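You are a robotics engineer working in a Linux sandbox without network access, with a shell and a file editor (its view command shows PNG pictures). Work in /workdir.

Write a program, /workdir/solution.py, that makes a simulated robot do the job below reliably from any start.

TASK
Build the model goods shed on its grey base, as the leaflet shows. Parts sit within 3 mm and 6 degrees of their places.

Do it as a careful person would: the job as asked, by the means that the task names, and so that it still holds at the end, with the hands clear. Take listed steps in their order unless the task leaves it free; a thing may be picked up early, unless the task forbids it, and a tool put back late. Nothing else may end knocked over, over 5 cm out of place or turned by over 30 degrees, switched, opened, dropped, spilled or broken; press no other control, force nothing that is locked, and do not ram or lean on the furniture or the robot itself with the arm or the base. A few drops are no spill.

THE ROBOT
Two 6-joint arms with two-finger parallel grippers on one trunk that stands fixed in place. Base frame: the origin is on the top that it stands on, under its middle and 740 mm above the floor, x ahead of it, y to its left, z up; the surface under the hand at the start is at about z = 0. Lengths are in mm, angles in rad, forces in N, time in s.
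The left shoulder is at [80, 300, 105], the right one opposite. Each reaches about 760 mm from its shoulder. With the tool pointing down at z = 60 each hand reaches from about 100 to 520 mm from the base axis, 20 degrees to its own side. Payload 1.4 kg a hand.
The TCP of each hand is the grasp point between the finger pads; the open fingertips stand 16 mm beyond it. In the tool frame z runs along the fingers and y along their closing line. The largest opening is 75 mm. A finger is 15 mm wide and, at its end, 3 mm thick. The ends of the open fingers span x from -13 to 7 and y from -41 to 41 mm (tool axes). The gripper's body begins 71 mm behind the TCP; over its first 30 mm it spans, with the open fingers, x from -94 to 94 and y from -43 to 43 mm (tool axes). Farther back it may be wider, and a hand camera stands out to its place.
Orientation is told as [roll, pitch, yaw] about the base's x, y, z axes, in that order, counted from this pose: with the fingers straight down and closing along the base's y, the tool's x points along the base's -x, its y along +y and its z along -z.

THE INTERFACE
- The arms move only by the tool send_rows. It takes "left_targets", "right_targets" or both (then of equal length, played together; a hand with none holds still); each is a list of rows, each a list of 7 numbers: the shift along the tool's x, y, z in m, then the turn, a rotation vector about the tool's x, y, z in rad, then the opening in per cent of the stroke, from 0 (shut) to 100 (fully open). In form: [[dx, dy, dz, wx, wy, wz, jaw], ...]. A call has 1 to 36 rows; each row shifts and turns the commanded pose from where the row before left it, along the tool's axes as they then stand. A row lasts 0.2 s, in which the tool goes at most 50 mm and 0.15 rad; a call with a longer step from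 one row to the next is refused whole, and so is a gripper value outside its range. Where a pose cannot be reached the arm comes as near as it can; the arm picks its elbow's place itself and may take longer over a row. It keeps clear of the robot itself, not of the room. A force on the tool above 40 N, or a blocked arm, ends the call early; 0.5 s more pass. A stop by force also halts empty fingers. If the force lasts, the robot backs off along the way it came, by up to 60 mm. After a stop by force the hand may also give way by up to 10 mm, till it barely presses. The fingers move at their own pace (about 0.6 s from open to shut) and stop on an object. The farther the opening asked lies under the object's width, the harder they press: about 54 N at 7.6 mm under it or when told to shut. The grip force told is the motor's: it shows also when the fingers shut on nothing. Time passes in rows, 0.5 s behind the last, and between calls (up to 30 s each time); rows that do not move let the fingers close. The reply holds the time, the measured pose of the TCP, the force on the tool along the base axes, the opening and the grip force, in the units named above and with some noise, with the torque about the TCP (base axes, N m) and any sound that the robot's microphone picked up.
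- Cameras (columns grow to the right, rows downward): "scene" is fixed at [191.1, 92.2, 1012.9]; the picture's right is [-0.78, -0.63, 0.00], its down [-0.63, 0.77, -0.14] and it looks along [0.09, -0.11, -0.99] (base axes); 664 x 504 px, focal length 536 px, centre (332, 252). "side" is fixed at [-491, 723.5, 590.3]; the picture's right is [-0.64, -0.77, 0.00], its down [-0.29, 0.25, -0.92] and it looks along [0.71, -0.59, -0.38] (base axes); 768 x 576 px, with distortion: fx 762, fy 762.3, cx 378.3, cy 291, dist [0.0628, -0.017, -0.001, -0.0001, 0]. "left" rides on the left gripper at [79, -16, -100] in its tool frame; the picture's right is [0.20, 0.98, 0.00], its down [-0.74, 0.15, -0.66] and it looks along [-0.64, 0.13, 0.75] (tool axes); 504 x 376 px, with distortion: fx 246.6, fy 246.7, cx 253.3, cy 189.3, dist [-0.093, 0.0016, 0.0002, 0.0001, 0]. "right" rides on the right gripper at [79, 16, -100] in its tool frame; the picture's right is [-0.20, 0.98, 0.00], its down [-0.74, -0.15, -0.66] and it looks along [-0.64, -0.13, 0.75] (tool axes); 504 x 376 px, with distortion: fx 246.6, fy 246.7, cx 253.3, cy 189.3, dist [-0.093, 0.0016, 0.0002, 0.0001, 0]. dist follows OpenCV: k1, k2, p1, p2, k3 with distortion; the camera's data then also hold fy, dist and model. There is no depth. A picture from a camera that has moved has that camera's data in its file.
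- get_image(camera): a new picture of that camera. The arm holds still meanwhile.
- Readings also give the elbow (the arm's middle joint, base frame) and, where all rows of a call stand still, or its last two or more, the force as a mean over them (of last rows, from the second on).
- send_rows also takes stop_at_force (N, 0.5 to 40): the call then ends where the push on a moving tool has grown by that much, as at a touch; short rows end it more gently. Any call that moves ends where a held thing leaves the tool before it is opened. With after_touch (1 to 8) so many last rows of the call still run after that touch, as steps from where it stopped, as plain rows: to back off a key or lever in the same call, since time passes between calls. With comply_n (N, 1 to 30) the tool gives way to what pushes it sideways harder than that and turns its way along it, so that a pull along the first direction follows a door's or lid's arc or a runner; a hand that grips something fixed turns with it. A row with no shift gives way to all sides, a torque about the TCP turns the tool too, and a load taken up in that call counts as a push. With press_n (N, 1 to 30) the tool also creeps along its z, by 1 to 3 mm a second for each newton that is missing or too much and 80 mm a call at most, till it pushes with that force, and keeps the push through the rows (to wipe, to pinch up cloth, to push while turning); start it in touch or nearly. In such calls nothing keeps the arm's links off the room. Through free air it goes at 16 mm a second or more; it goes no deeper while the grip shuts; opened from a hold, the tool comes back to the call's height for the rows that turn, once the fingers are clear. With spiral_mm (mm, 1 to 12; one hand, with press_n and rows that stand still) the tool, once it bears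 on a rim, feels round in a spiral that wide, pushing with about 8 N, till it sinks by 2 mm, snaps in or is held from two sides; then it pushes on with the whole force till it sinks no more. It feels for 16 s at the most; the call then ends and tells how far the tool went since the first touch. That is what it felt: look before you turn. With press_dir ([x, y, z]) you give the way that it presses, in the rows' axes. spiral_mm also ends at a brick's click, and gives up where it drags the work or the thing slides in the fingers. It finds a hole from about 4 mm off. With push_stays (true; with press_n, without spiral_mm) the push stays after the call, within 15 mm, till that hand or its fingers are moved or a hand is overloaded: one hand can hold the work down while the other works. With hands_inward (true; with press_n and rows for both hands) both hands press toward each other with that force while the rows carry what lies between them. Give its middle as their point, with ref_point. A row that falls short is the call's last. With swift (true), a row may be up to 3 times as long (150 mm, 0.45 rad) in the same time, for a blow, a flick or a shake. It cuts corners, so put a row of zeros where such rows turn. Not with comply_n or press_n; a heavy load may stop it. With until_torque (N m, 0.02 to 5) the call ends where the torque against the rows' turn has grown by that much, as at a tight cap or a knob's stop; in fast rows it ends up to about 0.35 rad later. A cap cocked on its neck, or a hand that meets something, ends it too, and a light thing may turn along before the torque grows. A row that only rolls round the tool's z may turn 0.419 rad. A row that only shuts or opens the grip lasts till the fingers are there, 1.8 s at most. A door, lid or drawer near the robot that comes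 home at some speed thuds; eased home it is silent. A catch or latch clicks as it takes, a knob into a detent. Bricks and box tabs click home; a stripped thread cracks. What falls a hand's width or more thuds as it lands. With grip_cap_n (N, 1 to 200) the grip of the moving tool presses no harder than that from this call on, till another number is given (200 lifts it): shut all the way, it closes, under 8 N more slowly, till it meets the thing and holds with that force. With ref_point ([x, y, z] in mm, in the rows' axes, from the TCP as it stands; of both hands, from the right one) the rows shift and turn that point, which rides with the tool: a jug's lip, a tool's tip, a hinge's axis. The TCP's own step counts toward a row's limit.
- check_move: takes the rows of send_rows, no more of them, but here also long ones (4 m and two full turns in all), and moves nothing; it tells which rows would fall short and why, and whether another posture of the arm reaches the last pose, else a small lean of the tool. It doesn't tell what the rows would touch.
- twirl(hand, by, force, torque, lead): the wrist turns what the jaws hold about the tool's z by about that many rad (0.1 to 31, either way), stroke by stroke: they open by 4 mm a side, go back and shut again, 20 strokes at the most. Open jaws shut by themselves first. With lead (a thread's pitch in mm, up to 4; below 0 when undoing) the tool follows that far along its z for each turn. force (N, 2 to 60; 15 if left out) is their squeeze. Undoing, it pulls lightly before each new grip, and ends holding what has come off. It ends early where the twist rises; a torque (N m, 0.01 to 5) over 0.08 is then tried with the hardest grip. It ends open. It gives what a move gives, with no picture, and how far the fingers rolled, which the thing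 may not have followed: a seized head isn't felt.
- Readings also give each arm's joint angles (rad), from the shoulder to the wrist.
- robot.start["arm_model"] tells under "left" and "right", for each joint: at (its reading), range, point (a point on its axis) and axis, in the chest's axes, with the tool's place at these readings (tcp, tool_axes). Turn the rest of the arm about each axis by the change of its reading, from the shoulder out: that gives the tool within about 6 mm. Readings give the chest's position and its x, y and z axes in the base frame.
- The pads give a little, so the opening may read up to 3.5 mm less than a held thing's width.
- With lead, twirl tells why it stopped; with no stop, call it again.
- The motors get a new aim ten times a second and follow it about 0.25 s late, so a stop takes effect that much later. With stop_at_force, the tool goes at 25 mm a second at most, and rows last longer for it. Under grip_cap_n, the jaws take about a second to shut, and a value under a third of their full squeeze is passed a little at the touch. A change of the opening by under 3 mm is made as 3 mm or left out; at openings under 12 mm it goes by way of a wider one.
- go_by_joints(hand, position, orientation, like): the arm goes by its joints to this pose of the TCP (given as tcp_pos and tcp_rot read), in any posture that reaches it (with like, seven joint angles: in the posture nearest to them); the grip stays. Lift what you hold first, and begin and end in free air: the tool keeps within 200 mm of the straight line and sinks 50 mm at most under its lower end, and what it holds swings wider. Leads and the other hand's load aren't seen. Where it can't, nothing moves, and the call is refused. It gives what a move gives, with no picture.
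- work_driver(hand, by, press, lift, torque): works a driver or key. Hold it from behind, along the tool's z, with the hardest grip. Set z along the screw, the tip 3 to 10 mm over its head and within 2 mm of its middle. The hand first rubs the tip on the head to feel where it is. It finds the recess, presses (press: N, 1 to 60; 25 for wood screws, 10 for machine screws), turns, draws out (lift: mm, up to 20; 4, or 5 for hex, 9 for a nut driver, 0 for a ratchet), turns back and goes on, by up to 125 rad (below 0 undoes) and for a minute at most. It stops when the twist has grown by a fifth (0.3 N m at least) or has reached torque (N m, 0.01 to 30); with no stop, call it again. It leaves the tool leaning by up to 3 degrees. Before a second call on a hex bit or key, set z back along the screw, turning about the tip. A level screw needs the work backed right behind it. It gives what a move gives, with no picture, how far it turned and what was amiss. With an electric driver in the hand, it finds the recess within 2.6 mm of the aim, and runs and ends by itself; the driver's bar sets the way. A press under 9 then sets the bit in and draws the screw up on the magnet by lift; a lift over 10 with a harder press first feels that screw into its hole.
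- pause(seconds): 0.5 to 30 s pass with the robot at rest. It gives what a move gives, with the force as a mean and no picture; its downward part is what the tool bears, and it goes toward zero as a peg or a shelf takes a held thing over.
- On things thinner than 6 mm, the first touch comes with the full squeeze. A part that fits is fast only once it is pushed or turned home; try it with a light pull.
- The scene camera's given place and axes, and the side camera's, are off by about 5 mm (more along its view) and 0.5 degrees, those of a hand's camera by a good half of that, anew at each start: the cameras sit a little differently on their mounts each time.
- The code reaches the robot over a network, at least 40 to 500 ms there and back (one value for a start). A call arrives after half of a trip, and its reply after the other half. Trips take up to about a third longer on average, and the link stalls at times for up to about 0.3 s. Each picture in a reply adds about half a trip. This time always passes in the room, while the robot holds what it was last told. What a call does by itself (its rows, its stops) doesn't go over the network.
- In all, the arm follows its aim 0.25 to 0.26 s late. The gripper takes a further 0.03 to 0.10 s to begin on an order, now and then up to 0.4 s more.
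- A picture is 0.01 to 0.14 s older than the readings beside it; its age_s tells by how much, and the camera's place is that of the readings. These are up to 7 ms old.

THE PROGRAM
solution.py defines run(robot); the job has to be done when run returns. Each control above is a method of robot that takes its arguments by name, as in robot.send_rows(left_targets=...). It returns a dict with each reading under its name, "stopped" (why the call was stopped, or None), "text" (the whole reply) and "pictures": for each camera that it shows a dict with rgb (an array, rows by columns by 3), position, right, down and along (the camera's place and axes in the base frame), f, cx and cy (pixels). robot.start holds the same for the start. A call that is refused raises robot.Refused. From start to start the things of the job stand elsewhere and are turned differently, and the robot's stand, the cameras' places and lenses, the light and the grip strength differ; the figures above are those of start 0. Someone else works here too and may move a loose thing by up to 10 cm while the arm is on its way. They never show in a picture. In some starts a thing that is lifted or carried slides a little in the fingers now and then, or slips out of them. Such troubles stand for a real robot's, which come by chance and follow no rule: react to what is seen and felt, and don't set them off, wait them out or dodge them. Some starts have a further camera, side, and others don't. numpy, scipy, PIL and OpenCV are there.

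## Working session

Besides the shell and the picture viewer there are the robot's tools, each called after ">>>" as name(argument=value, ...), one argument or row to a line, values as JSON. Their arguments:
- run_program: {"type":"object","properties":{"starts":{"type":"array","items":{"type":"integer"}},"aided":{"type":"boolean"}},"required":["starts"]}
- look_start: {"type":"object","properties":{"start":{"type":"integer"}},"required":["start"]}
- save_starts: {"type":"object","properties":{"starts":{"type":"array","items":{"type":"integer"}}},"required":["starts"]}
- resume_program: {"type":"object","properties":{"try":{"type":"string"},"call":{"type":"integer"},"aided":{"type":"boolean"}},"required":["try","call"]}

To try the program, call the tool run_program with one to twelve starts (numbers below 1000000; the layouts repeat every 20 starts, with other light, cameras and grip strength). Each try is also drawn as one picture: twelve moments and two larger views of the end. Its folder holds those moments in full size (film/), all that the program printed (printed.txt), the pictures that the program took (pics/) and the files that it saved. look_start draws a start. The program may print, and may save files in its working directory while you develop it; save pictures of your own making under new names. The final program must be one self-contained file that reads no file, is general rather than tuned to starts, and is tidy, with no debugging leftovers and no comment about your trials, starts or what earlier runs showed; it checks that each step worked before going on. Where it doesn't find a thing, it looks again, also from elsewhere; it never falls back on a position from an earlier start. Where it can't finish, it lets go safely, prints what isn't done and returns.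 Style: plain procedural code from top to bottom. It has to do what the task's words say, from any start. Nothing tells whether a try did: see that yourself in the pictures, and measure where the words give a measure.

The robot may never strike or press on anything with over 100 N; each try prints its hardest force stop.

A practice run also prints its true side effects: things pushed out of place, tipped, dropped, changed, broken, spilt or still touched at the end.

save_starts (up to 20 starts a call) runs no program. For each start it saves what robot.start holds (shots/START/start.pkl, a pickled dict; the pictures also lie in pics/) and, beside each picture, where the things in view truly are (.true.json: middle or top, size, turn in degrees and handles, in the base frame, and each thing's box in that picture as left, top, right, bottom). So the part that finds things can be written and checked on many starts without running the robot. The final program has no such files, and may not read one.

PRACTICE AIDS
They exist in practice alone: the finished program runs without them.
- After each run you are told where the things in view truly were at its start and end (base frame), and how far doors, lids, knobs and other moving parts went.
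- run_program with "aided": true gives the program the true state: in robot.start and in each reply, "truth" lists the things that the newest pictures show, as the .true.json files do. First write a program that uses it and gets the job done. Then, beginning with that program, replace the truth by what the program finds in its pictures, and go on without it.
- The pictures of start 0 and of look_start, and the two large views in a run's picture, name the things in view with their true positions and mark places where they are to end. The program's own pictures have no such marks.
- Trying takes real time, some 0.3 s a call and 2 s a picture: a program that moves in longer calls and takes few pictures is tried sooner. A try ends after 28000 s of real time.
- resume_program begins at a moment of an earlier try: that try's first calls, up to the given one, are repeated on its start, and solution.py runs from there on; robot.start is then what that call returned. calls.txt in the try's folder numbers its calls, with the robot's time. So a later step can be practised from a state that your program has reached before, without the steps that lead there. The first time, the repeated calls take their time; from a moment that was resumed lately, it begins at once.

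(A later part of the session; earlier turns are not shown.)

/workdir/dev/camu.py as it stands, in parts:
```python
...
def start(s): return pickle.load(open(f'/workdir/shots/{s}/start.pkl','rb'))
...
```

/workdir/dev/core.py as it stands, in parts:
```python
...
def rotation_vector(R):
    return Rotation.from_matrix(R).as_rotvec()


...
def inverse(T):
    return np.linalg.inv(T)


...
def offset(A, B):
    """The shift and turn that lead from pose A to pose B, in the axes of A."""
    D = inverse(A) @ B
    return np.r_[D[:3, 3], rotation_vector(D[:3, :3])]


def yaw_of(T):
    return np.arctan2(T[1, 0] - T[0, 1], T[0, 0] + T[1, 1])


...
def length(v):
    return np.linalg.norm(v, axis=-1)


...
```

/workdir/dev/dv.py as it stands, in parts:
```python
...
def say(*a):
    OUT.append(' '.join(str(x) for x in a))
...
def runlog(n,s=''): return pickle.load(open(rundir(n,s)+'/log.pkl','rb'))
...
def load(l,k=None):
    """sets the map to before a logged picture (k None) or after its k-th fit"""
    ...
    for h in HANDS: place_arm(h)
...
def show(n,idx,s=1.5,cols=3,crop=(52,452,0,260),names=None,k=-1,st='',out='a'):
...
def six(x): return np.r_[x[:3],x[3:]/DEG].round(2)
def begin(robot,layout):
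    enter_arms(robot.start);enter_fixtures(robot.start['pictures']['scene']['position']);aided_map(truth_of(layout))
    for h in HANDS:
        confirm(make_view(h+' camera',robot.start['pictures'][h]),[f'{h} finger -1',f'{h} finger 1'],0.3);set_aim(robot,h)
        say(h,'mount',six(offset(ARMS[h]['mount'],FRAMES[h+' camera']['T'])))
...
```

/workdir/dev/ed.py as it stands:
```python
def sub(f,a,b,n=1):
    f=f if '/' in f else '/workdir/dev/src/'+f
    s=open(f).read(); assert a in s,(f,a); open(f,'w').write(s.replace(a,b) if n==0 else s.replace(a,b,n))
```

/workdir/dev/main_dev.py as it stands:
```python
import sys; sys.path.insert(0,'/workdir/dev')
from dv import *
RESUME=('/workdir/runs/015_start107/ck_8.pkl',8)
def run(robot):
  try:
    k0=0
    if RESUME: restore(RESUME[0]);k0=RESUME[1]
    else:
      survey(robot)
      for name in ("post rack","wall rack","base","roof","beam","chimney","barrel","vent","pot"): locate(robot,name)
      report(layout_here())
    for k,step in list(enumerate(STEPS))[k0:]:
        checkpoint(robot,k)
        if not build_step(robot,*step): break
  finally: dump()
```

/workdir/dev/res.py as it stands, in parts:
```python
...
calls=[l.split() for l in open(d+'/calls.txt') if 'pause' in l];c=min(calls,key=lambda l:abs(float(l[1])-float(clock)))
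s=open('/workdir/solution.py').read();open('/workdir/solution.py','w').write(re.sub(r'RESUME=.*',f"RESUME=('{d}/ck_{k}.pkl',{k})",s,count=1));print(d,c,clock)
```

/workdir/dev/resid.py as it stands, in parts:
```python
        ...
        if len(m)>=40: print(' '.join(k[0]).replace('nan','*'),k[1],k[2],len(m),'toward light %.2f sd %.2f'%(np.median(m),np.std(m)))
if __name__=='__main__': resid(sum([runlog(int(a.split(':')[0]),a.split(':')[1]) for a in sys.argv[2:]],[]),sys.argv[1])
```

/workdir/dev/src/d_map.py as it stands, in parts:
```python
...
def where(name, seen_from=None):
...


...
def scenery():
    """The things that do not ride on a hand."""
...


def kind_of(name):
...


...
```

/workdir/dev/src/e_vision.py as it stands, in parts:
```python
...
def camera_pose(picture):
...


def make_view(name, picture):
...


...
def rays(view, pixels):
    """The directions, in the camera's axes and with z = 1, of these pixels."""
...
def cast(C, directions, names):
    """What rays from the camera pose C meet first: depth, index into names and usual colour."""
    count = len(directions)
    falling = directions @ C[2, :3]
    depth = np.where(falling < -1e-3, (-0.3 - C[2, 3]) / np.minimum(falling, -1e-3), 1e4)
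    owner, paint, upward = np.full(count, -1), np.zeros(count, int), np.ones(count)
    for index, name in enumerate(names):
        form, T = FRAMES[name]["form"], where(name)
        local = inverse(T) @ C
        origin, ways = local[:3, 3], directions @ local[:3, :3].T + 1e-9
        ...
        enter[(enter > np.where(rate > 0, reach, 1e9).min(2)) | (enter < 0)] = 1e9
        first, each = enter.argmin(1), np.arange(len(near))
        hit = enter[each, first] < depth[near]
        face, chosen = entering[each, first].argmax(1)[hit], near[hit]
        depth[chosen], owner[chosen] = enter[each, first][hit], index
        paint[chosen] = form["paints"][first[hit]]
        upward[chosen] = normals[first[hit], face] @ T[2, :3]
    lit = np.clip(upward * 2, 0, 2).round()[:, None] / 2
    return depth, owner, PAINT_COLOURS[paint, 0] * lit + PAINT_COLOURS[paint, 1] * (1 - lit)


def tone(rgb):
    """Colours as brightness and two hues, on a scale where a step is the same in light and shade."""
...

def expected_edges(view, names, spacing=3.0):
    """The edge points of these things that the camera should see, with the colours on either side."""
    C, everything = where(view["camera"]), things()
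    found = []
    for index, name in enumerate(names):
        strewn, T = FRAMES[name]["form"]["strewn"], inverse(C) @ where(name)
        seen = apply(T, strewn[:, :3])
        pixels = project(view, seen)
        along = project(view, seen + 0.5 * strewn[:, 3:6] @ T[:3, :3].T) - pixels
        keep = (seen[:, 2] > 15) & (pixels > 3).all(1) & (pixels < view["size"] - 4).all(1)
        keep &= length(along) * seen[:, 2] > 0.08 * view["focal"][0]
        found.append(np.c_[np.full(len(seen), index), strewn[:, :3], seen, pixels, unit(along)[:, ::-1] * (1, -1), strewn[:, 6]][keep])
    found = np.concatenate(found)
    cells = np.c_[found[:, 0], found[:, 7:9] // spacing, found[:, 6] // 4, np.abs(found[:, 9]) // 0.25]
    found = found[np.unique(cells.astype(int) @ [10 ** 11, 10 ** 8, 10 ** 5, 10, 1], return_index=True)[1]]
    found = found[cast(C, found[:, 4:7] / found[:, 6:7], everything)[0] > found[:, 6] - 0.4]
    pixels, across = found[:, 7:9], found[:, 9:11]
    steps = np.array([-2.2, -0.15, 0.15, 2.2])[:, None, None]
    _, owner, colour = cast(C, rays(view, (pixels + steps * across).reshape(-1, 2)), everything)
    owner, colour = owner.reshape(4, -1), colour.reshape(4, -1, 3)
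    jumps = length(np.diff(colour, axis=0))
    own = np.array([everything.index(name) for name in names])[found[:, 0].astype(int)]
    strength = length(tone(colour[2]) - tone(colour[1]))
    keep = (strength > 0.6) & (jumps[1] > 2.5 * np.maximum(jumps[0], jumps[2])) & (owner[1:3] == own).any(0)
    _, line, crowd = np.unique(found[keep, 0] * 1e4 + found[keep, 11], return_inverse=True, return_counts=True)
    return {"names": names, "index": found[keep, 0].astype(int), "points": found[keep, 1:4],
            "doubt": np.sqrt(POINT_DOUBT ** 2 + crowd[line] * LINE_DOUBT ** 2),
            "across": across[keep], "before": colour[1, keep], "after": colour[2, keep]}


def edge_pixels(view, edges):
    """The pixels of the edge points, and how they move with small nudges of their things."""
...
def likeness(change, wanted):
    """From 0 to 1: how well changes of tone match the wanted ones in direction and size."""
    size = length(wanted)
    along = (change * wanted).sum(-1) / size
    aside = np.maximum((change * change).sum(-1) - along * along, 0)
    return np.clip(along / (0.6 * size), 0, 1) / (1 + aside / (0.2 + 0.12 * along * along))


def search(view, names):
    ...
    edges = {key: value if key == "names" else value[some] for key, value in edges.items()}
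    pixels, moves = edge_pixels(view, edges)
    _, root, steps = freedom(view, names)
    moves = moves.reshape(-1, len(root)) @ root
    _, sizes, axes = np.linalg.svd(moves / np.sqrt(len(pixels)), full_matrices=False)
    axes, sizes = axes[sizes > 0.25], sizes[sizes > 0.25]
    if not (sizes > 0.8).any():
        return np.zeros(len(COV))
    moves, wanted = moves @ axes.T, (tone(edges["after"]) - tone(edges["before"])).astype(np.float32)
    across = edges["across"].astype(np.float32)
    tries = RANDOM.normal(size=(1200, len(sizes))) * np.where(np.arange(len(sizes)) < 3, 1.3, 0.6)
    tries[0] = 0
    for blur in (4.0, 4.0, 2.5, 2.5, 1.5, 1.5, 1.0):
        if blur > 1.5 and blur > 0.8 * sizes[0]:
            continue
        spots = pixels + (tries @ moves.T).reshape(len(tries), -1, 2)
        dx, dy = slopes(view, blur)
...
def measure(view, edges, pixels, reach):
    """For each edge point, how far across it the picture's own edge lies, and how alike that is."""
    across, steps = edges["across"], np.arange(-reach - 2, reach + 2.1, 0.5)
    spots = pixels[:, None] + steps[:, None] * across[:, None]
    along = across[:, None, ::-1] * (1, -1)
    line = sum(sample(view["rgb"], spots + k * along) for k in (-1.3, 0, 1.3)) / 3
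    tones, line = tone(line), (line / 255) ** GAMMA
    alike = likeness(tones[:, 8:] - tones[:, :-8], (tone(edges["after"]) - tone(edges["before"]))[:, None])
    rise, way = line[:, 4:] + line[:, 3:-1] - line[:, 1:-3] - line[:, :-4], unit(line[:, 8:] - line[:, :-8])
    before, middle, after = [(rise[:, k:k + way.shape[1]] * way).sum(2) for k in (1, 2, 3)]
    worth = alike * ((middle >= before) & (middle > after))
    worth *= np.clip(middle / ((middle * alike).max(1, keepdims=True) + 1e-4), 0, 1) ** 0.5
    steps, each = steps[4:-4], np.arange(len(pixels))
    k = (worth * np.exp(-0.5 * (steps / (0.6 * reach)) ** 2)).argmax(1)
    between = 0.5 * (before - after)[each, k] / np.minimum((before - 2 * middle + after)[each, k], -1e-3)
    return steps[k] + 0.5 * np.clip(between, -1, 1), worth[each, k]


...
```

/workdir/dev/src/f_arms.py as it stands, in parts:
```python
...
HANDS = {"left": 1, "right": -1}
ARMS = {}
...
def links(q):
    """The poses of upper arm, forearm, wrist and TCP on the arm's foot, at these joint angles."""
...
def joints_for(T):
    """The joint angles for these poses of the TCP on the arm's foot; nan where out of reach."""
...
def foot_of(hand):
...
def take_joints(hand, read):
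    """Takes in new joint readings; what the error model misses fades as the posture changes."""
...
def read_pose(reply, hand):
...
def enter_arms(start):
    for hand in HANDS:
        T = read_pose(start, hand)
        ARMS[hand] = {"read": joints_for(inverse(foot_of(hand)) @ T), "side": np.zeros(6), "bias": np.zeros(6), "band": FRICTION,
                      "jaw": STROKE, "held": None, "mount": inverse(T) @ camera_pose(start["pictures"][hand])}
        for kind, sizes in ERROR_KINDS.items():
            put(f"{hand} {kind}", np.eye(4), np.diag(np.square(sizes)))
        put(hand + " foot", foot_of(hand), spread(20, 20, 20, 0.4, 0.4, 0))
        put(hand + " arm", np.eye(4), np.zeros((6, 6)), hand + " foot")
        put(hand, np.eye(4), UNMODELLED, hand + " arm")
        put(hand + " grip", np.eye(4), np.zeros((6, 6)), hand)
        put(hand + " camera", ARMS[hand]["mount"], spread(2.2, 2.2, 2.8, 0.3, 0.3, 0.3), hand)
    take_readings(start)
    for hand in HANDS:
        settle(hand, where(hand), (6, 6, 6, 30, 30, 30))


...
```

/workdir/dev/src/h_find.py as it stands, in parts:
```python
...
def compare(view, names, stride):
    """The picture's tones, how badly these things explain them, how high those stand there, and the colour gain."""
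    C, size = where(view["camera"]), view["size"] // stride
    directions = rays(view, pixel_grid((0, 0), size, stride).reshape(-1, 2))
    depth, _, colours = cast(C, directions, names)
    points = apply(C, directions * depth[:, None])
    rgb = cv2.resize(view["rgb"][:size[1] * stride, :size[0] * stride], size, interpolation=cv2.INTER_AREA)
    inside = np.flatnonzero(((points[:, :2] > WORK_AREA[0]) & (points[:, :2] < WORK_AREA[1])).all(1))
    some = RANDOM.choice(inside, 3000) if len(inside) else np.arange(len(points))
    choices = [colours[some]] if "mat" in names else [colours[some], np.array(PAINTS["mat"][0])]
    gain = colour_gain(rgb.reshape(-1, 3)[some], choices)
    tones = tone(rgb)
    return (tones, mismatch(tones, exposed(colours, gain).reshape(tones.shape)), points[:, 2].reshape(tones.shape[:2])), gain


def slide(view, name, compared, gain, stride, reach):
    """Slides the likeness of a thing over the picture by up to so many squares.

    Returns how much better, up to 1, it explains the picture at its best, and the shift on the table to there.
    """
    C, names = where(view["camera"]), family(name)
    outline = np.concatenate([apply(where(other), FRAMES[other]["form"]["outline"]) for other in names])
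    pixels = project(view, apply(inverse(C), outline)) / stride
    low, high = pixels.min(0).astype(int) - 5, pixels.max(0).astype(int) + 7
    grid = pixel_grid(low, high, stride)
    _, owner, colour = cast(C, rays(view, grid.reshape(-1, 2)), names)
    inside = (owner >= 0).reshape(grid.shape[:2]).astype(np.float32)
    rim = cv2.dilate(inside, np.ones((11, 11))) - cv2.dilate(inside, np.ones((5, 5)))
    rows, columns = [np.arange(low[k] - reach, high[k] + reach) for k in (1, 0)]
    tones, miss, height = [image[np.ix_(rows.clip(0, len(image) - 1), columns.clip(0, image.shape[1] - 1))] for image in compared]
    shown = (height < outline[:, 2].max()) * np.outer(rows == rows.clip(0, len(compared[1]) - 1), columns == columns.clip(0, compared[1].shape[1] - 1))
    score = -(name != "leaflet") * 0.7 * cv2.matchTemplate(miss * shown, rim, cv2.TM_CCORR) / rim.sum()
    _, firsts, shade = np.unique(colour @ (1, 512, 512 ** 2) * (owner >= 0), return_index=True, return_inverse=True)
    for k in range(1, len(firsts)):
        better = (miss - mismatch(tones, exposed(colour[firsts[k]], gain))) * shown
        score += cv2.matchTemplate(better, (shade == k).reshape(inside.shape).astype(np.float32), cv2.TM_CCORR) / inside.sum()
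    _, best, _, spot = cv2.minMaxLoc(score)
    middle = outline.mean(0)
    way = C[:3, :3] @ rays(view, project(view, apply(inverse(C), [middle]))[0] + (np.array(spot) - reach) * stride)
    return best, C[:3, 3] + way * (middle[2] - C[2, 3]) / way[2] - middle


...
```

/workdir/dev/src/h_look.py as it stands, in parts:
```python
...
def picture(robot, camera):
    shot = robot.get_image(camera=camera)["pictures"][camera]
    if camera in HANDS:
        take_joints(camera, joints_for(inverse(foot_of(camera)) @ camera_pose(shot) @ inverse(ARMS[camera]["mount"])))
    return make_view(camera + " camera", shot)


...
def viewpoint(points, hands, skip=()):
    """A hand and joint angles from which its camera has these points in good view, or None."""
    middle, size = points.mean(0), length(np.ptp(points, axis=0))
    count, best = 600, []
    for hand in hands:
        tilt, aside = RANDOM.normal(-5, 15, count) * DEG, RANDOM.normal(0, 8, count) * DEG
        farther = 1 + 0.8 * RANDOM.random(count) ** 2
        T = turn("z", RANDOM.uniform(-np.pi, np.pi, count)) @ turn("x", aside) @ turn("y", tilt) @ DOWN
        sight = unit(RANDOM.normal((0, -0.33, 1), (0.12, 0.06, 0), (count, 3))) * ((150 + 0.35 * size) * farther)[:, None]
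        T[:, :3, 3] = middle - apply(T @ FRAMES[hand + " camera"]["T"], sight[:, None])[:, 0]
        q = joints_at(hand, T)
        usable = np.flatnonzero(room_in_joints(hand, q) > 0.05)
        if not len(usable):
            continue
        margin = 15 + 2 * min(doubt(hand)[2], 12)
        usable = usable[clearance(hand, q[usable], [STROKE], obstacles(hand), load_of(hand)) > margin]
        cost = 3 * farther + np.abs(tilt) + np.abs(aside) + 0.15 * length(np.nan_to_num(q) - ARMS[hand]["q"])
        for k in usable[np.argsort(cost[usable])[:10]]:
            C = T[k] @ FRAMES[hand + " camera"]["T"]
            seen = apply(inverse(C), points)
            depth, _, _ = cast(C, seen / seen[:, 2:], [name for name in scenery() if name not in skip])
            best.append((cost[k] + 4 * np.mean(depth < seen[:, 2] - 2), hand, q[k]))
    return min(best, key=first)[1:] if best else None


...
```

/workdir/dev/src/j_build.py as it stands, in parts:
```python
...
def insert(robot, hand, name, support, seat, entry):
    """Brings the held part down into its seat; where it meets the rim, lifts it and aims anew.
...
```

```bash
cd /workdir/dev; tail -22 ../runs/019_start121/say.txt | cut -c1-220; tail -8 ../runs/019_start132/say.txt | cut -c1-330; python - <<'E'
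from dv import *
A=runlog(19,'121');B=runlog(19,'132')
show([*A[-3:],*B[-3:]],range(6),s=1.25,cols=3,crop=None)
E
```

```text
[341] spot post 6 -> 1.0 0.1s
[341]   seated? post 6 [ 0.2  -0.15  1.7  -0.27 -0.39 -0.53] [1.05 0.25 0.81 0.23 0.85 0.68]
[341] build_step post 6 base -> True 43.9s
[342] CHECKPOINT 6 clock 423.3
[342] STEP partition left 1.15 tilt 10 [ 8.  0. 54.]
[342] route right -> True 0.0s
[346] pass_through right -> True 4.2s
[346] route left -> True 0.0s
[351] pass_through left -> True 4.3s
[352]   fit 64 {'post rack': (2, 1.0), 'wall rack': (239, 0.96), 'post 3': (14, 0.79), 'post 4': (31, 1.0), 'door': (39, 0.67), 'window 1': (6, 1.0), 'window 2': (48, 0.92), 'plain': (50, 0.96), 'partition': (73, 0.78), 
[352]   approach 68.20487939769247 [-0.31  1.04  0.45 -0.63 -0.28  0.56] [0.75 0.54 0.69 0.27 0.24 0.3 ]
[352]   approach 0 [11.16  2.08 67.68 -0.63 -0.28  0.56] [0.75 0.54 0.69 0.27 0.24 0.3 ]
[354]   fit 65 {'wall rack': (209, 1.0), 'post 4': (7, 1.0), 'door': (15, 0.6), 'window 2': (6, 0.67), 'plain': (31, 1.0), 'partition': (60, 0.67), 'gable 1': (145, 0.74), 'gable 2': (154, 0.79), 'base': (15, 0.93), 'chi
[354]   approach 0 [ 1.65 -3.07  0.08  0.12  0.09 -0.04] [0.63 0.44 0.66 0.26 0.24 0.29]
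[356]   fit 66 {'wall rack': (261, 0.97), 'post 4': (9, 1.0), 'door': (25, 0.36), 'window 2': (10, 0.7), 'plain': (26, 0.96), 'partition': (63, 0.83), 'gable 1': (151, 0.74), 'gable 2': (147, 0.76), 'base': (14, 0.86), '
[356]   approach 0 [ 1.5  -2.36  0.79  0.3   0.19 -0.12] [0.63 0.43 0.65 0.26 0.24 0.28]
[358]   fit 67 {'wall rack': (263, 0.97), 'post 4': (9, 1.0), 'door': (25, 0.4), 'window 2': (9, 0.78), 'plain': (25, 0.92), 'partition': (61, 0.69), 'gable 1': (160, 0.74), 'gable 2': (151, 0.77), 'base': (12, 0.83), 'c
[358]   approach 0 [ 1.4  -2.23  0.65  0.25  0.18 -0.16] [0.63 0.43 0.65 0.25 0.24 0.28]
[360]   fit 68 {'wall rack': (251, 0.98), 'post 4': (7, 1.0), 'door': (29, 0.45), 'window 2': (11, 0.64), 'plain': (24, 0.96), 'partition': (63, 0.78), 'gable 1': (155, 0.77), 'gable 2': (149, 0.76), 'base': (13, 0.92), 
[360]   opening 23.4 5.5
[362] take left partition -> False 19.7s
[362] build_step partition base -> False 19.8s
[429] TAPS partition 1
[429] insert right partition base -> True 19.9s
[434]   fit 84 {'post rack': (202, 0.75), 'post 1': (59, 1.0), 'post 2': (58, 0.86), 'post 3': (60, 1.0), 'post 4': (23, 1.0), 'post 5': (62, 0.9), 'post 6': (60, 1.0), 'base': (122, 0.98), 'roof': (216, 0.69), 'barrel': (8, 0.62), 'pot': (6, 0.83)} 0.4s
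[434]   fit 84 {'partition': (70, 0.44)} 0.0s
[434]   fit 84 {'partition': (63, 0.41)} 0.0s
[434] spot partition -> 0.4126984126984127 0.1s
[434]   seated? partition [ 0.5   0.69  0.17  0.21 -0.2  -0.03] [0.7 0.7 1.  1.2 1.2 1.2]
[434] build_step partition base -> False 38.3s
```

View /workdir/v/a.png

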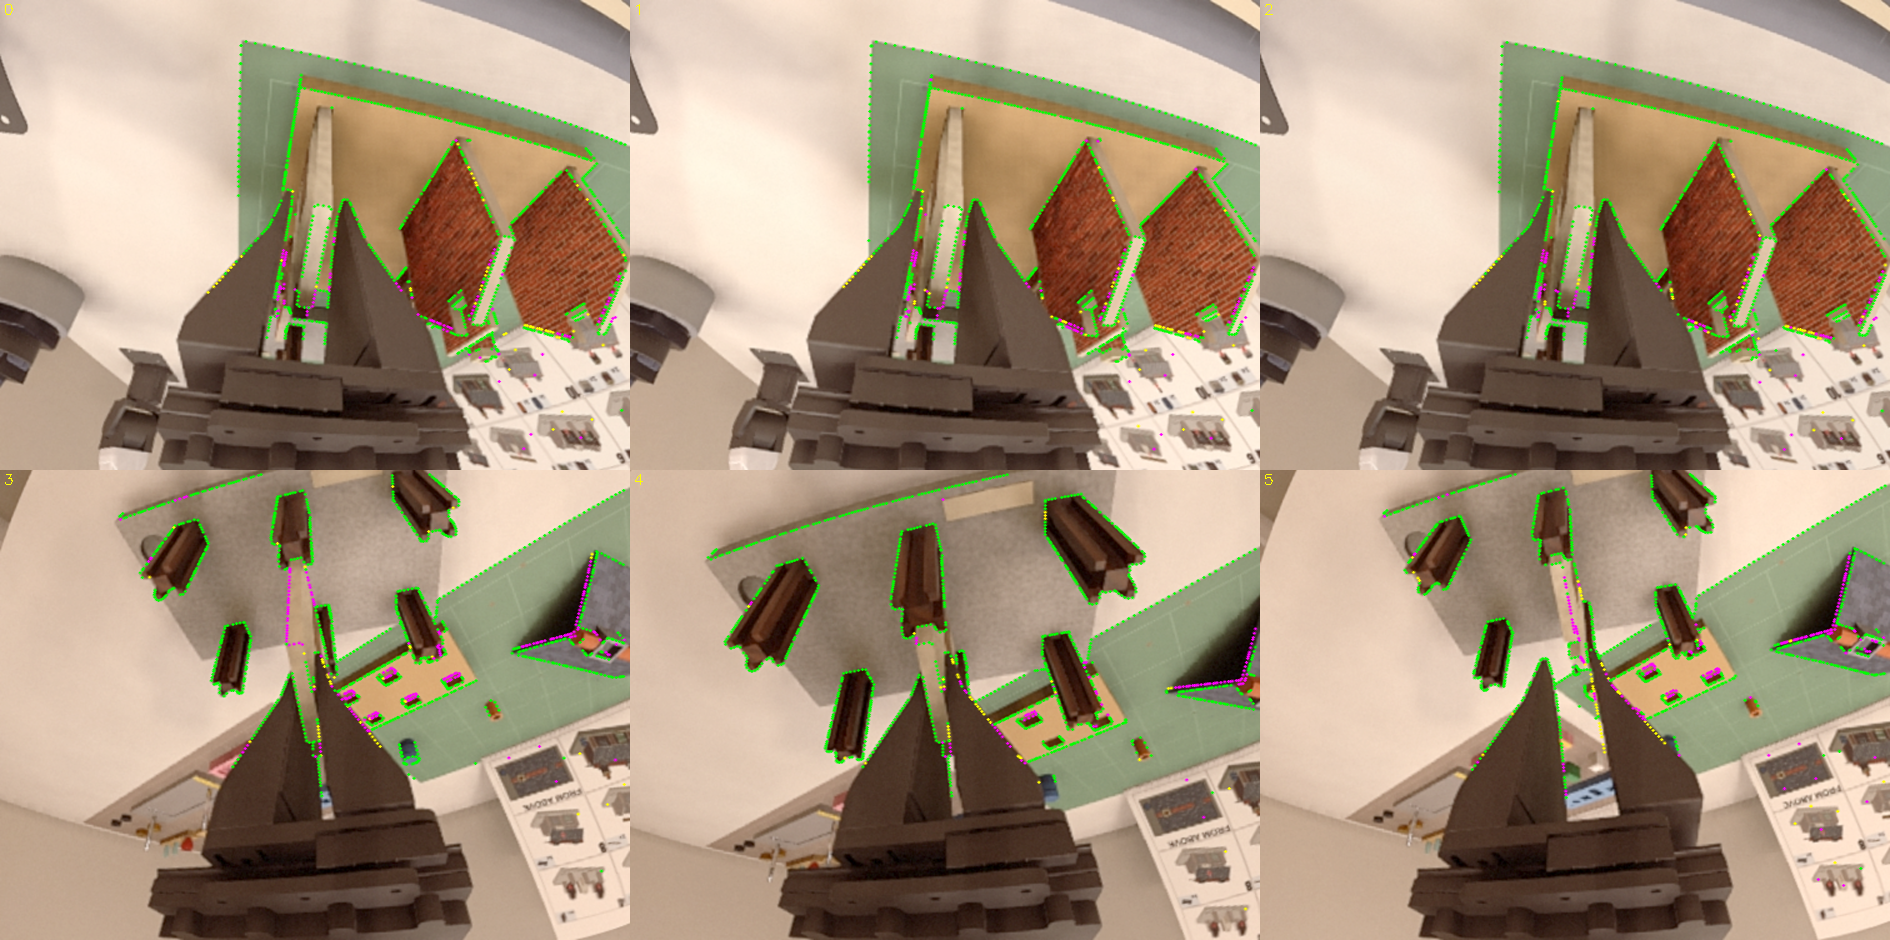

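```bash
cd /workdir/dev; awk '/STEP post 3/,/STEP post 4/' ../runs/019_start132/say.txt | grep -v -e '  fit' -e route -e pass_through | cut -c1-120; for s in 121 132; do grep -B3 -A0 -e '  seen' ../runs/019_start$s/say.txt | grep -e 'seen' | awk '{gsub(/[\[\]]/," ");if($5>10&&$5<20)print $3,$4,$5}' | tr '\n' ';'; echo; done
```

```text
[228] STEP post 3 right 1.16 tilt 0 [ 0.  0. 60.]
[231]   approach 44.51958329567907 [ 1.33  2.41 -1.14  0.05  0.04  0.09] [0.25 0.42 0.62 0.18 0.16 0.37]
[231]   approach 0 [ 1.39  2.47 43.38  0.05  0.04  0.09] [0.25 0.42 0.62 0.18 0.16 0.37]
[233]   approach 0 [ 0.38  1.53  1.52  0.09  0.1  -0.15] [0.21 0.38 0.61 0.18 0.15 0.36]
[235]   approach 0 [ 0.47  1.34  0.92  0.08  0.07 -0.14] [0.2  0.37 0.61 0.17 0.15 0.34]
[238]   opening 15.5 16
[238]   grip [ 0.97 -0.01  1.54  0.    0.22 -0.  ] [0.87 0.15 0.78 0.3  0.29 0.4 ]
[241] take right post 3 -> True 13.1s
[246]   high [-2.46 -0.36 43.11  0.11  0.37 -0.12] grip [ 0.01 -0.03  0.98  0.06  0.19 -0.09]
[248]   low by readings [-0.22 -0.76 19.41 -0.1   0.11  0.03]
[249]   low [-2.24 -0.98 19.11 -0.03  0.27  0.  ] [0.19 0.47 0.62 0.34 0.21 0.39] grip [ 0.01 -0.03  0.88  0.05  0.16 -0
[251]   by readings [-1.28  0.04 13.85 -0.23  0.1   0.02]
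[252]   seen [-2.49  0.34 13.99  0.03  0.18 -0.01] grip [ 0.07 -0.02  0.8   0.03  0.29 -0.15]
[255]   low by readings [-0.39 -0.36 18.78 -0.03  0.02 -0.04]
[256]   low [-1.47 -0.08 17.95  0.12  0.03 -0.05] [0.18 0.49 0.66 0.41 0.22 0.37] grip [ 0.05 -0.03  0.8   0.04  0.27 -0
[258]   by readings [-1.21  0.97 13.74  0.13  0.09 -0.02]
[259]   seen [-2.12  1.42 13.93  0.31  0.08 -0.05] grip [ 0.06 -0.02  0.8   0.04  0.27 -0.18]
[262]   low by readings [-0.22 -0.5  18.46  0.03 -0.02 -0.05]
[263]   low [-1.27 -0.09 17.87  0.12  0.02 -0.03] [0.19 0.6  0.68 0.52 0.22 0.36] grip [ 0.06 -0.03  0.81  0.03  0.26 -0
[265]   by readings [-1.09  1.33 13.66  0.13  0.07 -0.08]
[266]   seen [-2.3   1.75 14.33  0.41  0.25 -0.05] grip [ 0.05 -0.03  0.8   0.03  0.27 -0.2 ]
[269]   low by readings [-0.3  -0.3  19.01 -0.01 -0.06 -0.12]
[270]   low [-1.91 -0.69 17.91  0.05 -0.01 -0.22] [0.19 0.63 0.71 0.57 0.22 0.35] grip [ 0.04 -0.03  0.86  0.05  0.27 -0
[273]   by readings [-0.87  0.58 13.68  0.1  -0.1  -0.16]
[274]   seen [-2.15  0.46 14.01  0.14 -0.04 -0.21] grip [ 0.03 -0.03  0.82  0.07  0.27 -0.21]
[276]   low by readings [-0.97  0.48 19.3   0.29  0.18 -0.11]
[277]   low [-2.16  0.71 18.6   0.52  0.1  -0.21] [0.19 0.64 0.71 0.6  0.22 0.34] grip [-0.02 -0.03  0.88  0.09  0.35 -0
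[280]   by readings [-2.23  1.19 13.18  0.14  0.2  -0.15]
[281]   seen [-3.82  1.51 13.84  0.35  0.33 -0.28] grip [-0.05 -0.03  0.94  0.09  0.36 -0.22]
[284]   low by readings [-1.03 -0.51 19.    0.05  0.16 -0.25]
[285]   low [-2.26 -1.   18.51 -0.1   0.19 -0.36] [0.19 0.6  0.73 0.57 0.22 0.33] grip [-0.06 -0.03  0.94  0.13  0.21 -0
[287]   by readings [-0.35 -0.69 13.55 -0.1  -0.   -0.32]
[288]   seen [-1.88 -0.22 13.77  0.03  0.09 -0.32] grip [-0.06 -0.03  0.92  0.14  0.25 -0.22]
[291]   low by readings [-0.3  -0.15 18.6   0.11 -0.05  0.1 ]
[292]   low [-1.18  0.03 18.17  0.23 -0.06  0.02] [0.19 0.65 0.72 0.62 0.22 0.33] grip [-0.06 -0.03  0.9   0.14  0.27 -0
[295]   by readings [ 0.49 -0.92  5.2  -0.12 -0.1  -0.21]
[296]   seen [-0.19 -0.5   5.03  0.15 -0.19 -0.22] grip [-0.06 -0.03  0.96  0.13  0.3  -0.26]
[298]   by readings [ 0.64 -0.57  0.52 -0.12 -0.26 -0.18]
[298]   seen [-0.16 -0.15  0.82  0.06 -0.25 -0.2 ] grip [-0.08 -0.02  0.95  0.12  0.28 -0.3 ]
[298] TAPS post 3 7
[298] insert right post 3 base -> True 56.9s
[303] spot post 3 -> 1.0 0.1s
[303]   seated? post 3 [ 0.09  0.1   0.98  0.14 -0.09 -0.37] [0.36 1.   0.86 0.85 0.33 0.73]
[303] build_step post 3 base -> True 74.4s
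[303] CHECKPOINT 3 clock 338.3
[303] STEP post 4 right 1.16 tilt 10 [ 0.  0. 60.]
-0.73 -1.1 13.21;0.55 0.14 13.07;-0.74 -2.36 14.23;
0.72 1.62 14.52;-2.49 0.34 13.99;-2.12 1.42 13.93;-2.3 1.75 14.33;-2.15 0.46 14.01;-3.82 1.51 13.84;-1.88 -0.22 13.77;
```

```bash
cd /workdir/dev; python - <<'E'
from dv import *
B=runlog(19,'132')
for i,l in enumerate(B):
    if l['hand'] in HANDS and l['arms']['right']['held']=='post 3':
        load(l);a=where('post 3','base')[:3,3]-(-10,-40,4);h0=offset(np.eye(4),FRAMES['right']['T']);load(l,-1);b=where('post 3','base')[:3,3]-(-10,-40,4)
        print(i,a,b,six(h0),six(offset(np.eye(4),FRAMES['right']['T'])),ARMS['right']['side'],(ARMS['right']['aim']-ARMS['right']['read'])*1000)
print(six(offset(np.eye(4),ARMS['right']['mount'])),FRAMES['right play']['errors']*1000)
for s in (0,1,2,3,4,5,6,7,200,201,202):
    st=start(s);enter_arms(st);print(ARMS['right']['mount'][:3,3],ARMS['left']['mount'][:3,3],rotation_vector(ARMS['right']['mount'][:3,:3])/DEG)
E
```

```text
38 [-0.05 -2.52 42.91] [ 0.36 -2.46 43.11] [-0.05  0.07 -0.06 -0.01  0.01  0.02] [ 0.43  0.17  0.23 -0.02  0.03  0.1 ] [-1.  1.  1. -1. -1.  1.] [-1.49 14.07  7.12 -7.66 -6.82  8.38]
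39 [ 0.69 -1.55 18.98] [ 0.98 -2.24 19.11] [ 0.37  0.15  0.19 -0.02  0.03  0.09] [ 0.24 -0.38  0.18  0.02 -0.06  0.08] [ 1.  1.  1. -1.  1. -1.] [  6.66  12.    12.27  -9.81  11.04 -13.64]
40 [-0.41 -2.42 13.79] [-0.34 -2.49 13.99] [ 0.23 -0.36  0.17  0.02 -0.05  0.07] [ 0.07 -0.31  0.05  0.08 -0.12  0.1 ] [ 1.  1.  1. -1.  1. -1.] [  8.57  26.97  33.58 -42.98  12.29 -15.62]
41 [ 0.15 -1.66 18.54] [ 0.08 -1.47 17.95] [ 0.06 -0.27  0.04  0.07 -0.1   0.09] [ 0.2  -0.11  0.62  0.02 -0.09  0.09] [ 1.  1.  1. -1.  1. -1.] [  8.85  14.05   9.03  -7.71   9.97 -14.42]
42 [-1.06 -2.46 13.29] [-1.42 -2.12 13.93] [ 0.19 -0.1   0.6   0.02 -0.09  0.09] [ 0.49  0.19 -0.04  0.04 -0.07  0.02] [ 1.  1.  1. -1.  1. -1.] [ 10.86  23.88  33.44 -44.09   9.29 -16.35]
43 [ 0.25 -1.58 18.42] [ 0.09 -1.27 17.87] [ 0.42  0.16 -0.03  0.03 -0.06  0.02] [ 0.64  0.49  0.51  0.01 -0.07 -0.03] [ 1.  1.  1. -1. -1. -1.] [ 11.08  13.59   8.73  -6.78  -9.63 -15.28]
44 [-1.19 -2.14 13.44] [-1.75 -2.3  14.33] [ 0.62  0.47  0.49  0.01 -0.07 -0.03] [ 0.95  0.43 -0.38  0.12  0.05 -0.06] [ 1.  1.  1. -1. -1. -1.] [  7.65  23.47  33.77 -44.66  -8.93 -14.19]
45 [ 0.16 -1.73 18.69] [ 0.69 -1.91 17.91] [ 0.82  0.38 -0.33  0.1   0.04 -0.05] [ 0.49  0.21  0.39  0.04 -0.09  0.01] [-1.  1.  1. -1.  1. -1.] [  0.33  13.32   9.36  -7.73   8.9  -14.6 ]
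46 [-0.66 -2.04 13.57] [-0.46 -2.15 14.01] [ 0.48  0.2   0.38  0.04 -0.08  0.01] [ 0.38  0.19 -0.02  0.1  -0.1   0.04] [ 1.  1.  1. -1.  1. -1.] [ 11.24  25.67  32.49 -41.53   6.64 -15.33]
47 [-0.54 -2.24 19.29] [-0.71 -2.16 18.6 ] [ 0.33  0.17 -0.02  0.08 -0.09  0.04] [ 0.44  0.07  0.61 -0.08 -0.04  0.09] [ 1.  1.  1. -1. -1. -1.] [  9.48  11.25  13.2  -14.28  -8.48 -14.19]
48 [-1.34 -3.32 13.36] [-1.51 -3.82 13.84] [ 0.42  0.07  0.58 -0.08 -0.04  0.08] [ 0.49 -0.3   0.04  0.03  0.01  0.11] [ 1.  1.  1. -1. -1. -1.] [ 10.52  21.23  35.86 -46.97  -8.08 -14.27]
49 [ 0.2  -2.35 19.1 ] [ 1.   -2.26 18.51] [ 0.43 -0.26  0.04  0.03  0.01  0.1 ] [-0.06 -0.11  0.63  0.06 -0.11  0.14] [ 1.  1.  1. -1.  1. -1.] [ 11.73  13.3   11.12 -11.67  10.19 -12.73]
50 [ 0.5  -1.6  13.27] [ 0.22 -1.88 13.77] [-0.05 -0.1   0.61  0.05 -0.1   0.13] [ 0.23 -0.29  0.12  0.08 -0.12  0.14] [ 1.  1.  1. -1.  1. -1.] [ 10.61  22.62  34.91 -42.36  10.47 -12.52]
51 [-0.08 -1.34 18.74] [-0.03 -1.18 18.17] [ 0.2  -0.25  0.1   0.07 -0.11  0.12] [ 0.17 -0.16  0.68  0.01 -0.11  0.15] [ 1.  1.  1. -1.  1.  1.] [  9.15  11.35  11.44 -10.51   7.7    4.86]
52 [ 0.91 -0.53  5.12] [ 0.5  -0.19  5.03] [ 0.15 -0.15  0.62  0.01 -0.1   0.13] [ 0.47  0.11  0.64 -0.07 -0.01  0.14] [ 1.  1.  1. -1. -1. -1.] [ 10.39  16.14   7.75  -8.19 -10.67 -13.88]
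53 [ 0.38 -0.2   0.48] [ 0.15 -0.16  0.82] [ 0.45  0.1   0.62 -0.07 -0.01  0.14] [ 0.64  0.21  0.29 -0.04  0.02  0.15] [ 1.  1.  1. -1. -1. -1.] [  8.99  17.83  23.91 -24.72 -13.72 -13.79]
[  79.43   16.86 -100.87  -29.65  -36.25   96.79] [-1.82 -0.08 -0.05 -0.67 -0.75 -0.59]
[  78.45   15.55 -100.82] [ 79.55 -16.26 -99.94] [-29.53 -36.21  96.88]
[  78.07   16.48 -100.64] [ 78.55 -17.16 -99.62] [-29.55 -36.33  96.92]
[  78.24   15.26 -100.75] [ 79.35 -16.56 -99.57] [-29.43 -36.26  96.9 ]
[  78.67   16.88 -100.87] [ 77.85 -16.67 -99.99] [-29.49 -36.28  96.94]
[  78.14   16.15 -100.47] [ 78.91 -17.05 -99.91] [-29.43 -36.25  96.82]
[  77.99   15.93 -100.89] [ 79.26 -16.28 -99.62] [-29.49 -36.28  96.81]
[  78.01   16.51 -100.81] [ 78.75 -17.36 -99.77] [-29.43 -36.16  96.86]
[  78.16   15.68 -100.87] [ 79.51 -16.55 -99.86] [-29.52 -36.14  96.94]
[  79.05   16.35 -100.6 ] [ 78.26 -15.68 -99.59] [-29.51 -36.12  96.85]
[  79.27   16.78 -100.89] [ 77.96 -16.18 -99.39] [-29.53 -36.21  96.9 ]
[  78.21   15.41 -100.95] [ 79.35 -16.36 -99.49] [-29.54 -36.26  96.82]
```

```bash
cd /workdir/dev; cat > ../solution.py <<'E'
import sys; sys.path.insert(0,'/workdir/dev')
from dv import *
def run(robot):
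    h='right';st=robot.start
    def rep(r,p):
        T=read_pose(r,h);C=camera_pose(p);j=np.array(r[h+'_joint angles']);F=foot_of(h)@links(joints_for(inverse(foot_of(h))@T))[3]
        say(T[:3,3],round(yaw_of(T@DOWN)/DEG),'mount',(inverse(T)@C)[:3,3],'world',T[:3,:3]@((inverse(T)@C)[:3,3]-(79,16,-100)),rotation_vector((inverse(T)@C)[:3,:3])/DEG,'chest',r.get('chest position'),p.get('age_s'))
    rep(st,st['pictures'][h])
    r=robot.pause(seconds=1);g=robot.get_image(camera=h);say(list(g.keys()));rep(r,g['pictures'][h])
    for k in range(7):
        r=robot.send_rows(right_targets=[[0,0,-0.002*(k==0),0,0,0.12*(1 if k<2 else -1),100]]*7+[[0]*6+[100]]*3)
        g=robot.get_image(camera=h);rep(r,g['pictures'][h])
        if k%3==0: r=robot.pause(seconds=1);g=robot.get_image(camera=h);rep(r,g['pictures'][h])
E
```

```text
(no output)
```

>>> run_program(
  starts=[132],
)

```text
start 132: the program ran to its end; ended at 27 s after 22 calls; force stops 0; side effects: none; picture: runs/020_start132/film.png
truly, at the start (base frame, mm): goods shed base middle [118.0, -569.0, 10.0], turned -118.0 degrees; grooved timber post middle [260.0, -527.0, 41.0], turned -90.0 degrees; grooved timber post middle [260.0, -575.0, 41.0], turned -90.0 degrees; grooved timber post middle [260.0, -623.0, 41.0], turned -90.0 degrees; grooved timber post middle [310.0, -527.0, 41.0], turned -90.0 degrees; grooved timber post middle [310.0, -575.0, 41.0], turned -90.0 degrees; grooved timber post middle [310.0, -623.0, 41.0], turned -90.0 degrees; door panel middle [261.0, -173.0, 35.0], turned -90.0 degrees; window panel middle [307.0, -173.0, 35.0], turned -90.0 degrees; window panel middle [353.0, -173.0, 35.0], turned -90.0 degrees; plain brick panel middle [399.0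, -173.0, 35.0], turned -90.0 degrees; plastered partition middle [261.0, -83.0, 50.0], turned -90.0 degrees; brick gable middle [330.0, -83.0, 50.0], turned -90.0 degrees; brick gable middle [400.0, -83.0, 50.0], turned -90.0 degrees; ridge beam middle [475.0, -60.0, 8.0], turned -127.0 degrees; slate roof middle [358.0, -372.0, 26.0], turned 37.0 degrees
truly, at the end (base frame, mm): goods shed base middle [118.0, -569.0, 10.0], turned -118.0 degrees; grooved timber post middle [260.0, -527.0, 41.0], turned -90.0 degrees; grooved timber post middle [260.0, -575.0, 41.0], turned -90.0 degrees; grooved timber post middle [260.0, -623.0, 41.0], turned -90.0 degrees; grooved timber post middle [310.0, -527.0, 41.0], turned -90.0 degrees; grooved timber post middle [310.0, -575.0, 41.0], turned -90.0 degrees; grooved timber post middle [310.0, -623.0, 41.0], turned -90.0 degrees; door panel middle [261.0, -173.0, 35.0], turned -90.0 degrees; window panel middle [307.0, -173.0, 35.0], turned -90.0 degrees; window panel middle [353.0, -173.0, 35.0], turned -90.0 degrees; plain brick panel middle [399.0, -173.0, 35.0], turned -90.0 degrees; plastered partition middle [261.0, -83.0, 50.0], turned -90.0 degrees; brick gable middle [330.0, -83.0, 50.0], turned -90.0 degrees; brick gable middle [400.0, -83.0, 50.0], turned -90.0 degrees; ridge beam middle [475.0, -60.0, 8.0], turned -127.0 degrees; slate roof middle [358.0, -372.0, 26.0], turned 37.0 degrees
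```

```bash
cd /workdir; cat runs/020*/say.txt | cut -c1-220
```

```text
[0] [ 398.1 -294.5  124.8] 0 mount [  79.43   16.86 -100.87] world [-0.41  0.86  0.88] [-29.65 -36.25  96.79] chest [0.1, 0.0, 105.0] 0.048
[1] ['stopped', 'text', 'taken', 'pictures']
[1] [ 398.1 -294.2  124.7] 0 mount [  79.1    17.12 -101.11] world [-0.08  1.11  1.12] [-29.52 -36.24  96.86] chest [0.1, 0.0, 105.0] 0.035
[3] [ 403.2 -292.9  133.7] -47 mount [  79.43   16.78 -100.74] world [0.29 0.83 0.75] [-29.54 -36.19  96.92] chest [0.1, 0.0, 105.0] 0.03
[4] [ 403.1 -292.9  133.7] -48 mount [  79.22   16.63 -100.82] world [0.32 0.58 0.83] [-29.49 -36.13  96.87] chest [0.1, 0.0, 105.0] 0.034
[6] [ 398.5 -292.9  134.6] -96 mount [  79.11   15.99 -100.9 ] world [0.02 0.1  0.9 ] [-29.45 -36.11  96.87] chest [0.1, 0.0, 105.0] 0.052
[8] [ 395.9 -295.9  140.2] -50 mount [  79.18   16.39 -101.32] world [0.18 0.37 1.32] [-29.54 -36.16  96.87] chest [0.1, 0.0, 105.0] 0.043
[10] [ 395.7 -294.6  141.1] -1 mount [  79.21   17.41 -100.69] world [-0.18  1.41  0.71] [-29.55 -36.28  96.77] chest [0.1, 0.0, 105.0] 0.044
[11] [ 395.8 -294.6  141.2] -1 mount [  79.18   17.57 -100.59] world [-0.15  1.56  0.61] [-29.55 -36.33  96.85] chest [0.1, 0.0, 105.0] 0.035
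[13] [ 398.5 -296.9  134.2] 47 mount [  78.52   16.77 -100.8 ] world [-0.21  0.88  0.82] [-29.54 -36.27  96.82] chest [0.1, 0.0, 105.0] 0.05
[15] [ 398.6 -296.6  134.6] 95 mount [  77.89   16.78 -100.67] world [-0.85  1.03  0.71] [-29.47 -36.32  96.75] chest [0.1, 0.0, 105.0] 0.054
[16] [ 398.7 -293.5  135.3] 124 mount [  78.02   15.23 -100.66] world [0.12 1.24 0.67] [-29.67 -36.1   96.31] chest [0.1, 0.0, 105.0] 0.032
[17] [ 399.2 -293.2  134.9] 125 mount [  77.9    16.51 -100.86] world [-1.02  0.61  0.9 ] [-29.45 -36.33  96.84] chest [0.1, 0.0, 105.0] 0.042
```

```bash
cd /workdir/dev; cp main_dev.py ../solution.py; sed -i 's/^RESUME=.*/RESUME=None/' ../solution.py; cat > t6.py <<'E'
from dv import *
def test(logs,tag):
    S={}
    for l in logs:
        if l['hand'] not in HANDS or not l['fits']: continue
        v=load(l,-1);held=ARMS[l['hand']]['held']
        names=[n for n in scenery() if FRAMES[n]['sure'] or n=='partition']+([held] if held else [])
        e=expected_edges(v,names)
        if not len(e['index']): continue
        px,_=edge_pixels(v,e);m,w=measure(v,e,px,2.5);ok=(np.abs(m)<1)&(w>.3)
        for i,n in enumerate(names):
            k=e['index']==i
            if k.sum()>=20: S.setdefault(kind_of(n)+('*' if n==held else ''),[]).append((ok[k].mean(),k.sum()))
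    print(tag,' '.join(f"{k} {np.percentile(np.array(v)[:,0],5):.2f}/{np.median(np.array(v)[:,0]):.2f}/{np.median(np.array(v)[:,1]):.0f}" for k,v in sorted(S.items())))
if __name__=='__main__':
  for n,s in ((19,'121'),(19,'132'),(15,''),(16,'')): test(runlog(n,s)[::1 if n<19 else 1][-45:],(n,s))
E
python t6.py; python - <<'E'
from ed import sub
sub('h_look.py','''    shot = robot.get_image(camera=camera)["pictures"][camera]
    if camera in HANDS:
        take_joints(camera, joints_for(inverse(foot_of(camera)) @ camera_pose(shot) @ inverse(ARMS[camera]["mount"])))
    return make_view(camera + " camera", shot)''','''    return make_view(camera + " camera", robot.get_image(camera=camera)["pictures"][camera])''')
sub('f_arms.py','''"held": None, "mount": inverse(T) @ camera_pose(start["pictures"][hand])}''','''"held": None}''')
sub('f_arms.py','''ARMS[hand]["mount"], spread''','''inverse(T) @ camera_pose(start["pictures"][hand]), spread''')
sub('e_vision.py','''depth, index into names and usual colour."""''','''depth, index into names, usual colour and colour in full light."""''')
sub('e_vision.py','''PAINT_COLOURS[paint, 1] * (1 - lit)
''','''PAINT_COLOURS[paint, 1] * (1 - lit), PAINT_COLOURS[paint, 0]
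''')
sub('e_vision.py','''    _, owner, colour = cast(C, rays(view, (pixels + steps * across).reshape(-1, 2)), everything)
    owner, colour = owner.reshape(4, -1), colour.reshape(4, -1, 3)''','''    _, owner, *colours = cast(C, rays(view, (pixels + steps * across).reshape(-1, 2)), everything)
    owner, (colour, lit) = owner.reshape(4, -1), np.reshape(colours, (2, 4, -1, 3))''')
sub('e_vision.py','''    strength = length(tone(colour[2]) - tone(colour[1]))
    keep = (strength > 0.6) &''','''    change, lit_change = (tone(each[2]) - tone(each[1]) for each in (colour, lit))
    lit_change = np.where(length(lit_change)[:, None] > 0.25, lit_change, change)
    keep = (length(change) > 0.6) &''')
sub('e_vision.py','''"before": colour[1, keep], "after": colour[2, keep]}''','''"changes": np.stack([change, lit_change], 1)[keep].astype(np.float32)}''')
sub('e_vision.py','''(0.6 * size), 0, 1)''','''np.maximum(0.6 * size, 0.36), 0, 1)''')
sub('e_vision.py','''(tone(edges["after"]) - tone(edges["before"])).astype(np.float32)''','''edges["changes"][:, 0]''')
sub('e_vision.py','''    alike = likeness(tones[:, 8:] - tones[:, :-8], (tone(edges["after"]) - tone(edges["before"]))[:, None])''','''    alike = likeness((tones[:, 8:] - tones[:, :-8])[:, None], edges["changes"][:, :, None]).max(1)''')
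sub('h_find.py','depth, _, colours = cast','depth, _, colours, _ = cast')
sub('h_find.py','_, owner, colour = cast','_, owner, colour, _ = cast')
sub('h_look.py','depth, _, _ = cast(C, seen / seen[:, 2:], [name for name in scenery() if name not in skip])','depth = cast(C, seen / seen[:, 2:], [name for name in scenery() if name not in skip])[0]')
E
python t6.py
```

```text
(19, '121') barrel 0.64/0.85/40 base 0.98/0.99/228 beam 0.96/1.00/53 chimney 0.85/0.96/59 door 0.40/0.74/90 gable 0.67/0.80/43 partition 0.68/0.78/62 plain 0.82/0.97/36 post 0.71/0.93/60 post rack 0.77/0.84/183 post* 0.77/0.90/56 pot 0.78/0.90/36 roof 0.64/0.76/166 vent 0.53/0.90/29 wall rack 0.94/0.99/135 window 0.75/0.86/69
(19, '132') barrel 0.80/0.90/41 base 0.95/0.99/90 beam 0.85/0.92/33 door 0.91/0.91/23 gable 0.64/0.80/100 partition 0.48/0.68/66 partition* 0.55/0.60/102 plain 0.93/0.93/27 post 0.83/0.96/57 post rack 0.75/0.84/155 post* 0.72/0.83/60 pot 0.86/0.92/39 roof 0.59/0.64/116 wall rack 0.82/0.89/109 window 0.65/0.77/82
(15, '') barrel 0.82/0.85/69 base 0.96/0.99/190 beam 0.85/0.99/84 chimney 0.93/0.95/84 door 0.63/0.79/42 gable 0.43/0.74/44 gable* 0.62/0.68/84 partition 0.68/0.76/102 partition* 0.53/0.58/115 plain 0.78/0.93/31 post 0.77/0.97/59 post rack 0.73/0.82/82 post* 0.69/0.89/48 pot 0.73/0.77/22 roof 0.67/0.79/115 vent 0.85/0.97/35 wall rack 0.89/0.99/156 window 0.43/0.80/56
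(16, '') barrel 0.83/0.90/22 base 0.95/0.99/203 beam 0.66/0.97/105 chimney 0.92/1.00/27 door 0.64/0.77/27 gable 0.74/0.78/123 gable* 0.65/0.70/82 partition 0.00/0.04/91 plain 0.91/0.97/31 post 0.30/0.69/60 post rack 0.77/0.80/392 pot 0.72/0.83/39 roof 0.48/0.77/252 vent 0.70/0.80/59 wall rack 0.79/0.86/48 window 0.76/0.81/127
(19, '121') barrel 0.64/0.85/40 base 0.98/0.99/228 beam 0.96/1.00/53 chimney 0.88/0.96/59 door 0.44/0.74/90 gable 0.69/0.80/43 partition 0.69/0.80/62 plain 0.82/0.97/36 post 0.73/0.93/60 post rack 0.77/0.84/183 post* 0.77/0.91/56 pot 0.78/0.90/36 roof 0.65/0.76/166 vent 0.53/0.90/29 wall rack 0.94/0.99/135 window 0.75/0.86/69
(19, '132') barrel 0.80/0.90/41 base 0.95/0.99/90 beam 0.87/0.93/33 door 0.91/0.91/23 gable 0.64/0.80/100 partition 0.52/0.73/66 partition* 0.80/0.82/102 plain 0.93/0.93/27 post 0.84/0.97/57 post rack 0.75/0.84/155 post* 0.72/0.84/60 pot 0.86/0.92/39 roof 0.60/0.66/116 wall rack 0.82/0.89/109 window 0.66/0.78/82
(15, '') barrel 0.82/0.85/69 base 0.96/0.99/190 beam 0.85/0.99/84 chimney 0.94/0.96/84 door 0.63/0.79/42 gable 0.49/0.74/44 gable* 0.66/0.79/84 partition 0.73/0.82/102 partition* 0.64/0.70/115 plain 0.78/0.93/31 post 0.80/0.97/59 post rack 0.73/0.82/82 post* 0.69/0.89/48 pot 0.73/0.77/22 roof 0.67/0.81/115 vent 0.85/0.97/35 wall rack 0.89/0.99/156 window 0.43/0.80/56
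(16, '') barrel 0.83/0.90/22 base 0.95/0.99/203 beam 0.66/0.97/105 chimney 0.92/1.00/27 door 0.64/0.77/27 gable 0.74/0.78/123 gable* 0.67/0.71/82 partition 0.00/0.04/91 plain 0.91/0.97/31 post 0.30/0.71/60 post rack 0.77/0.80/392 pot 0.72/0.83/39 roof 0.50/0.79/252 vent 0.74/0.80/59 wall rack 0.79/0.86/48 window 0.76/0.81/127
```

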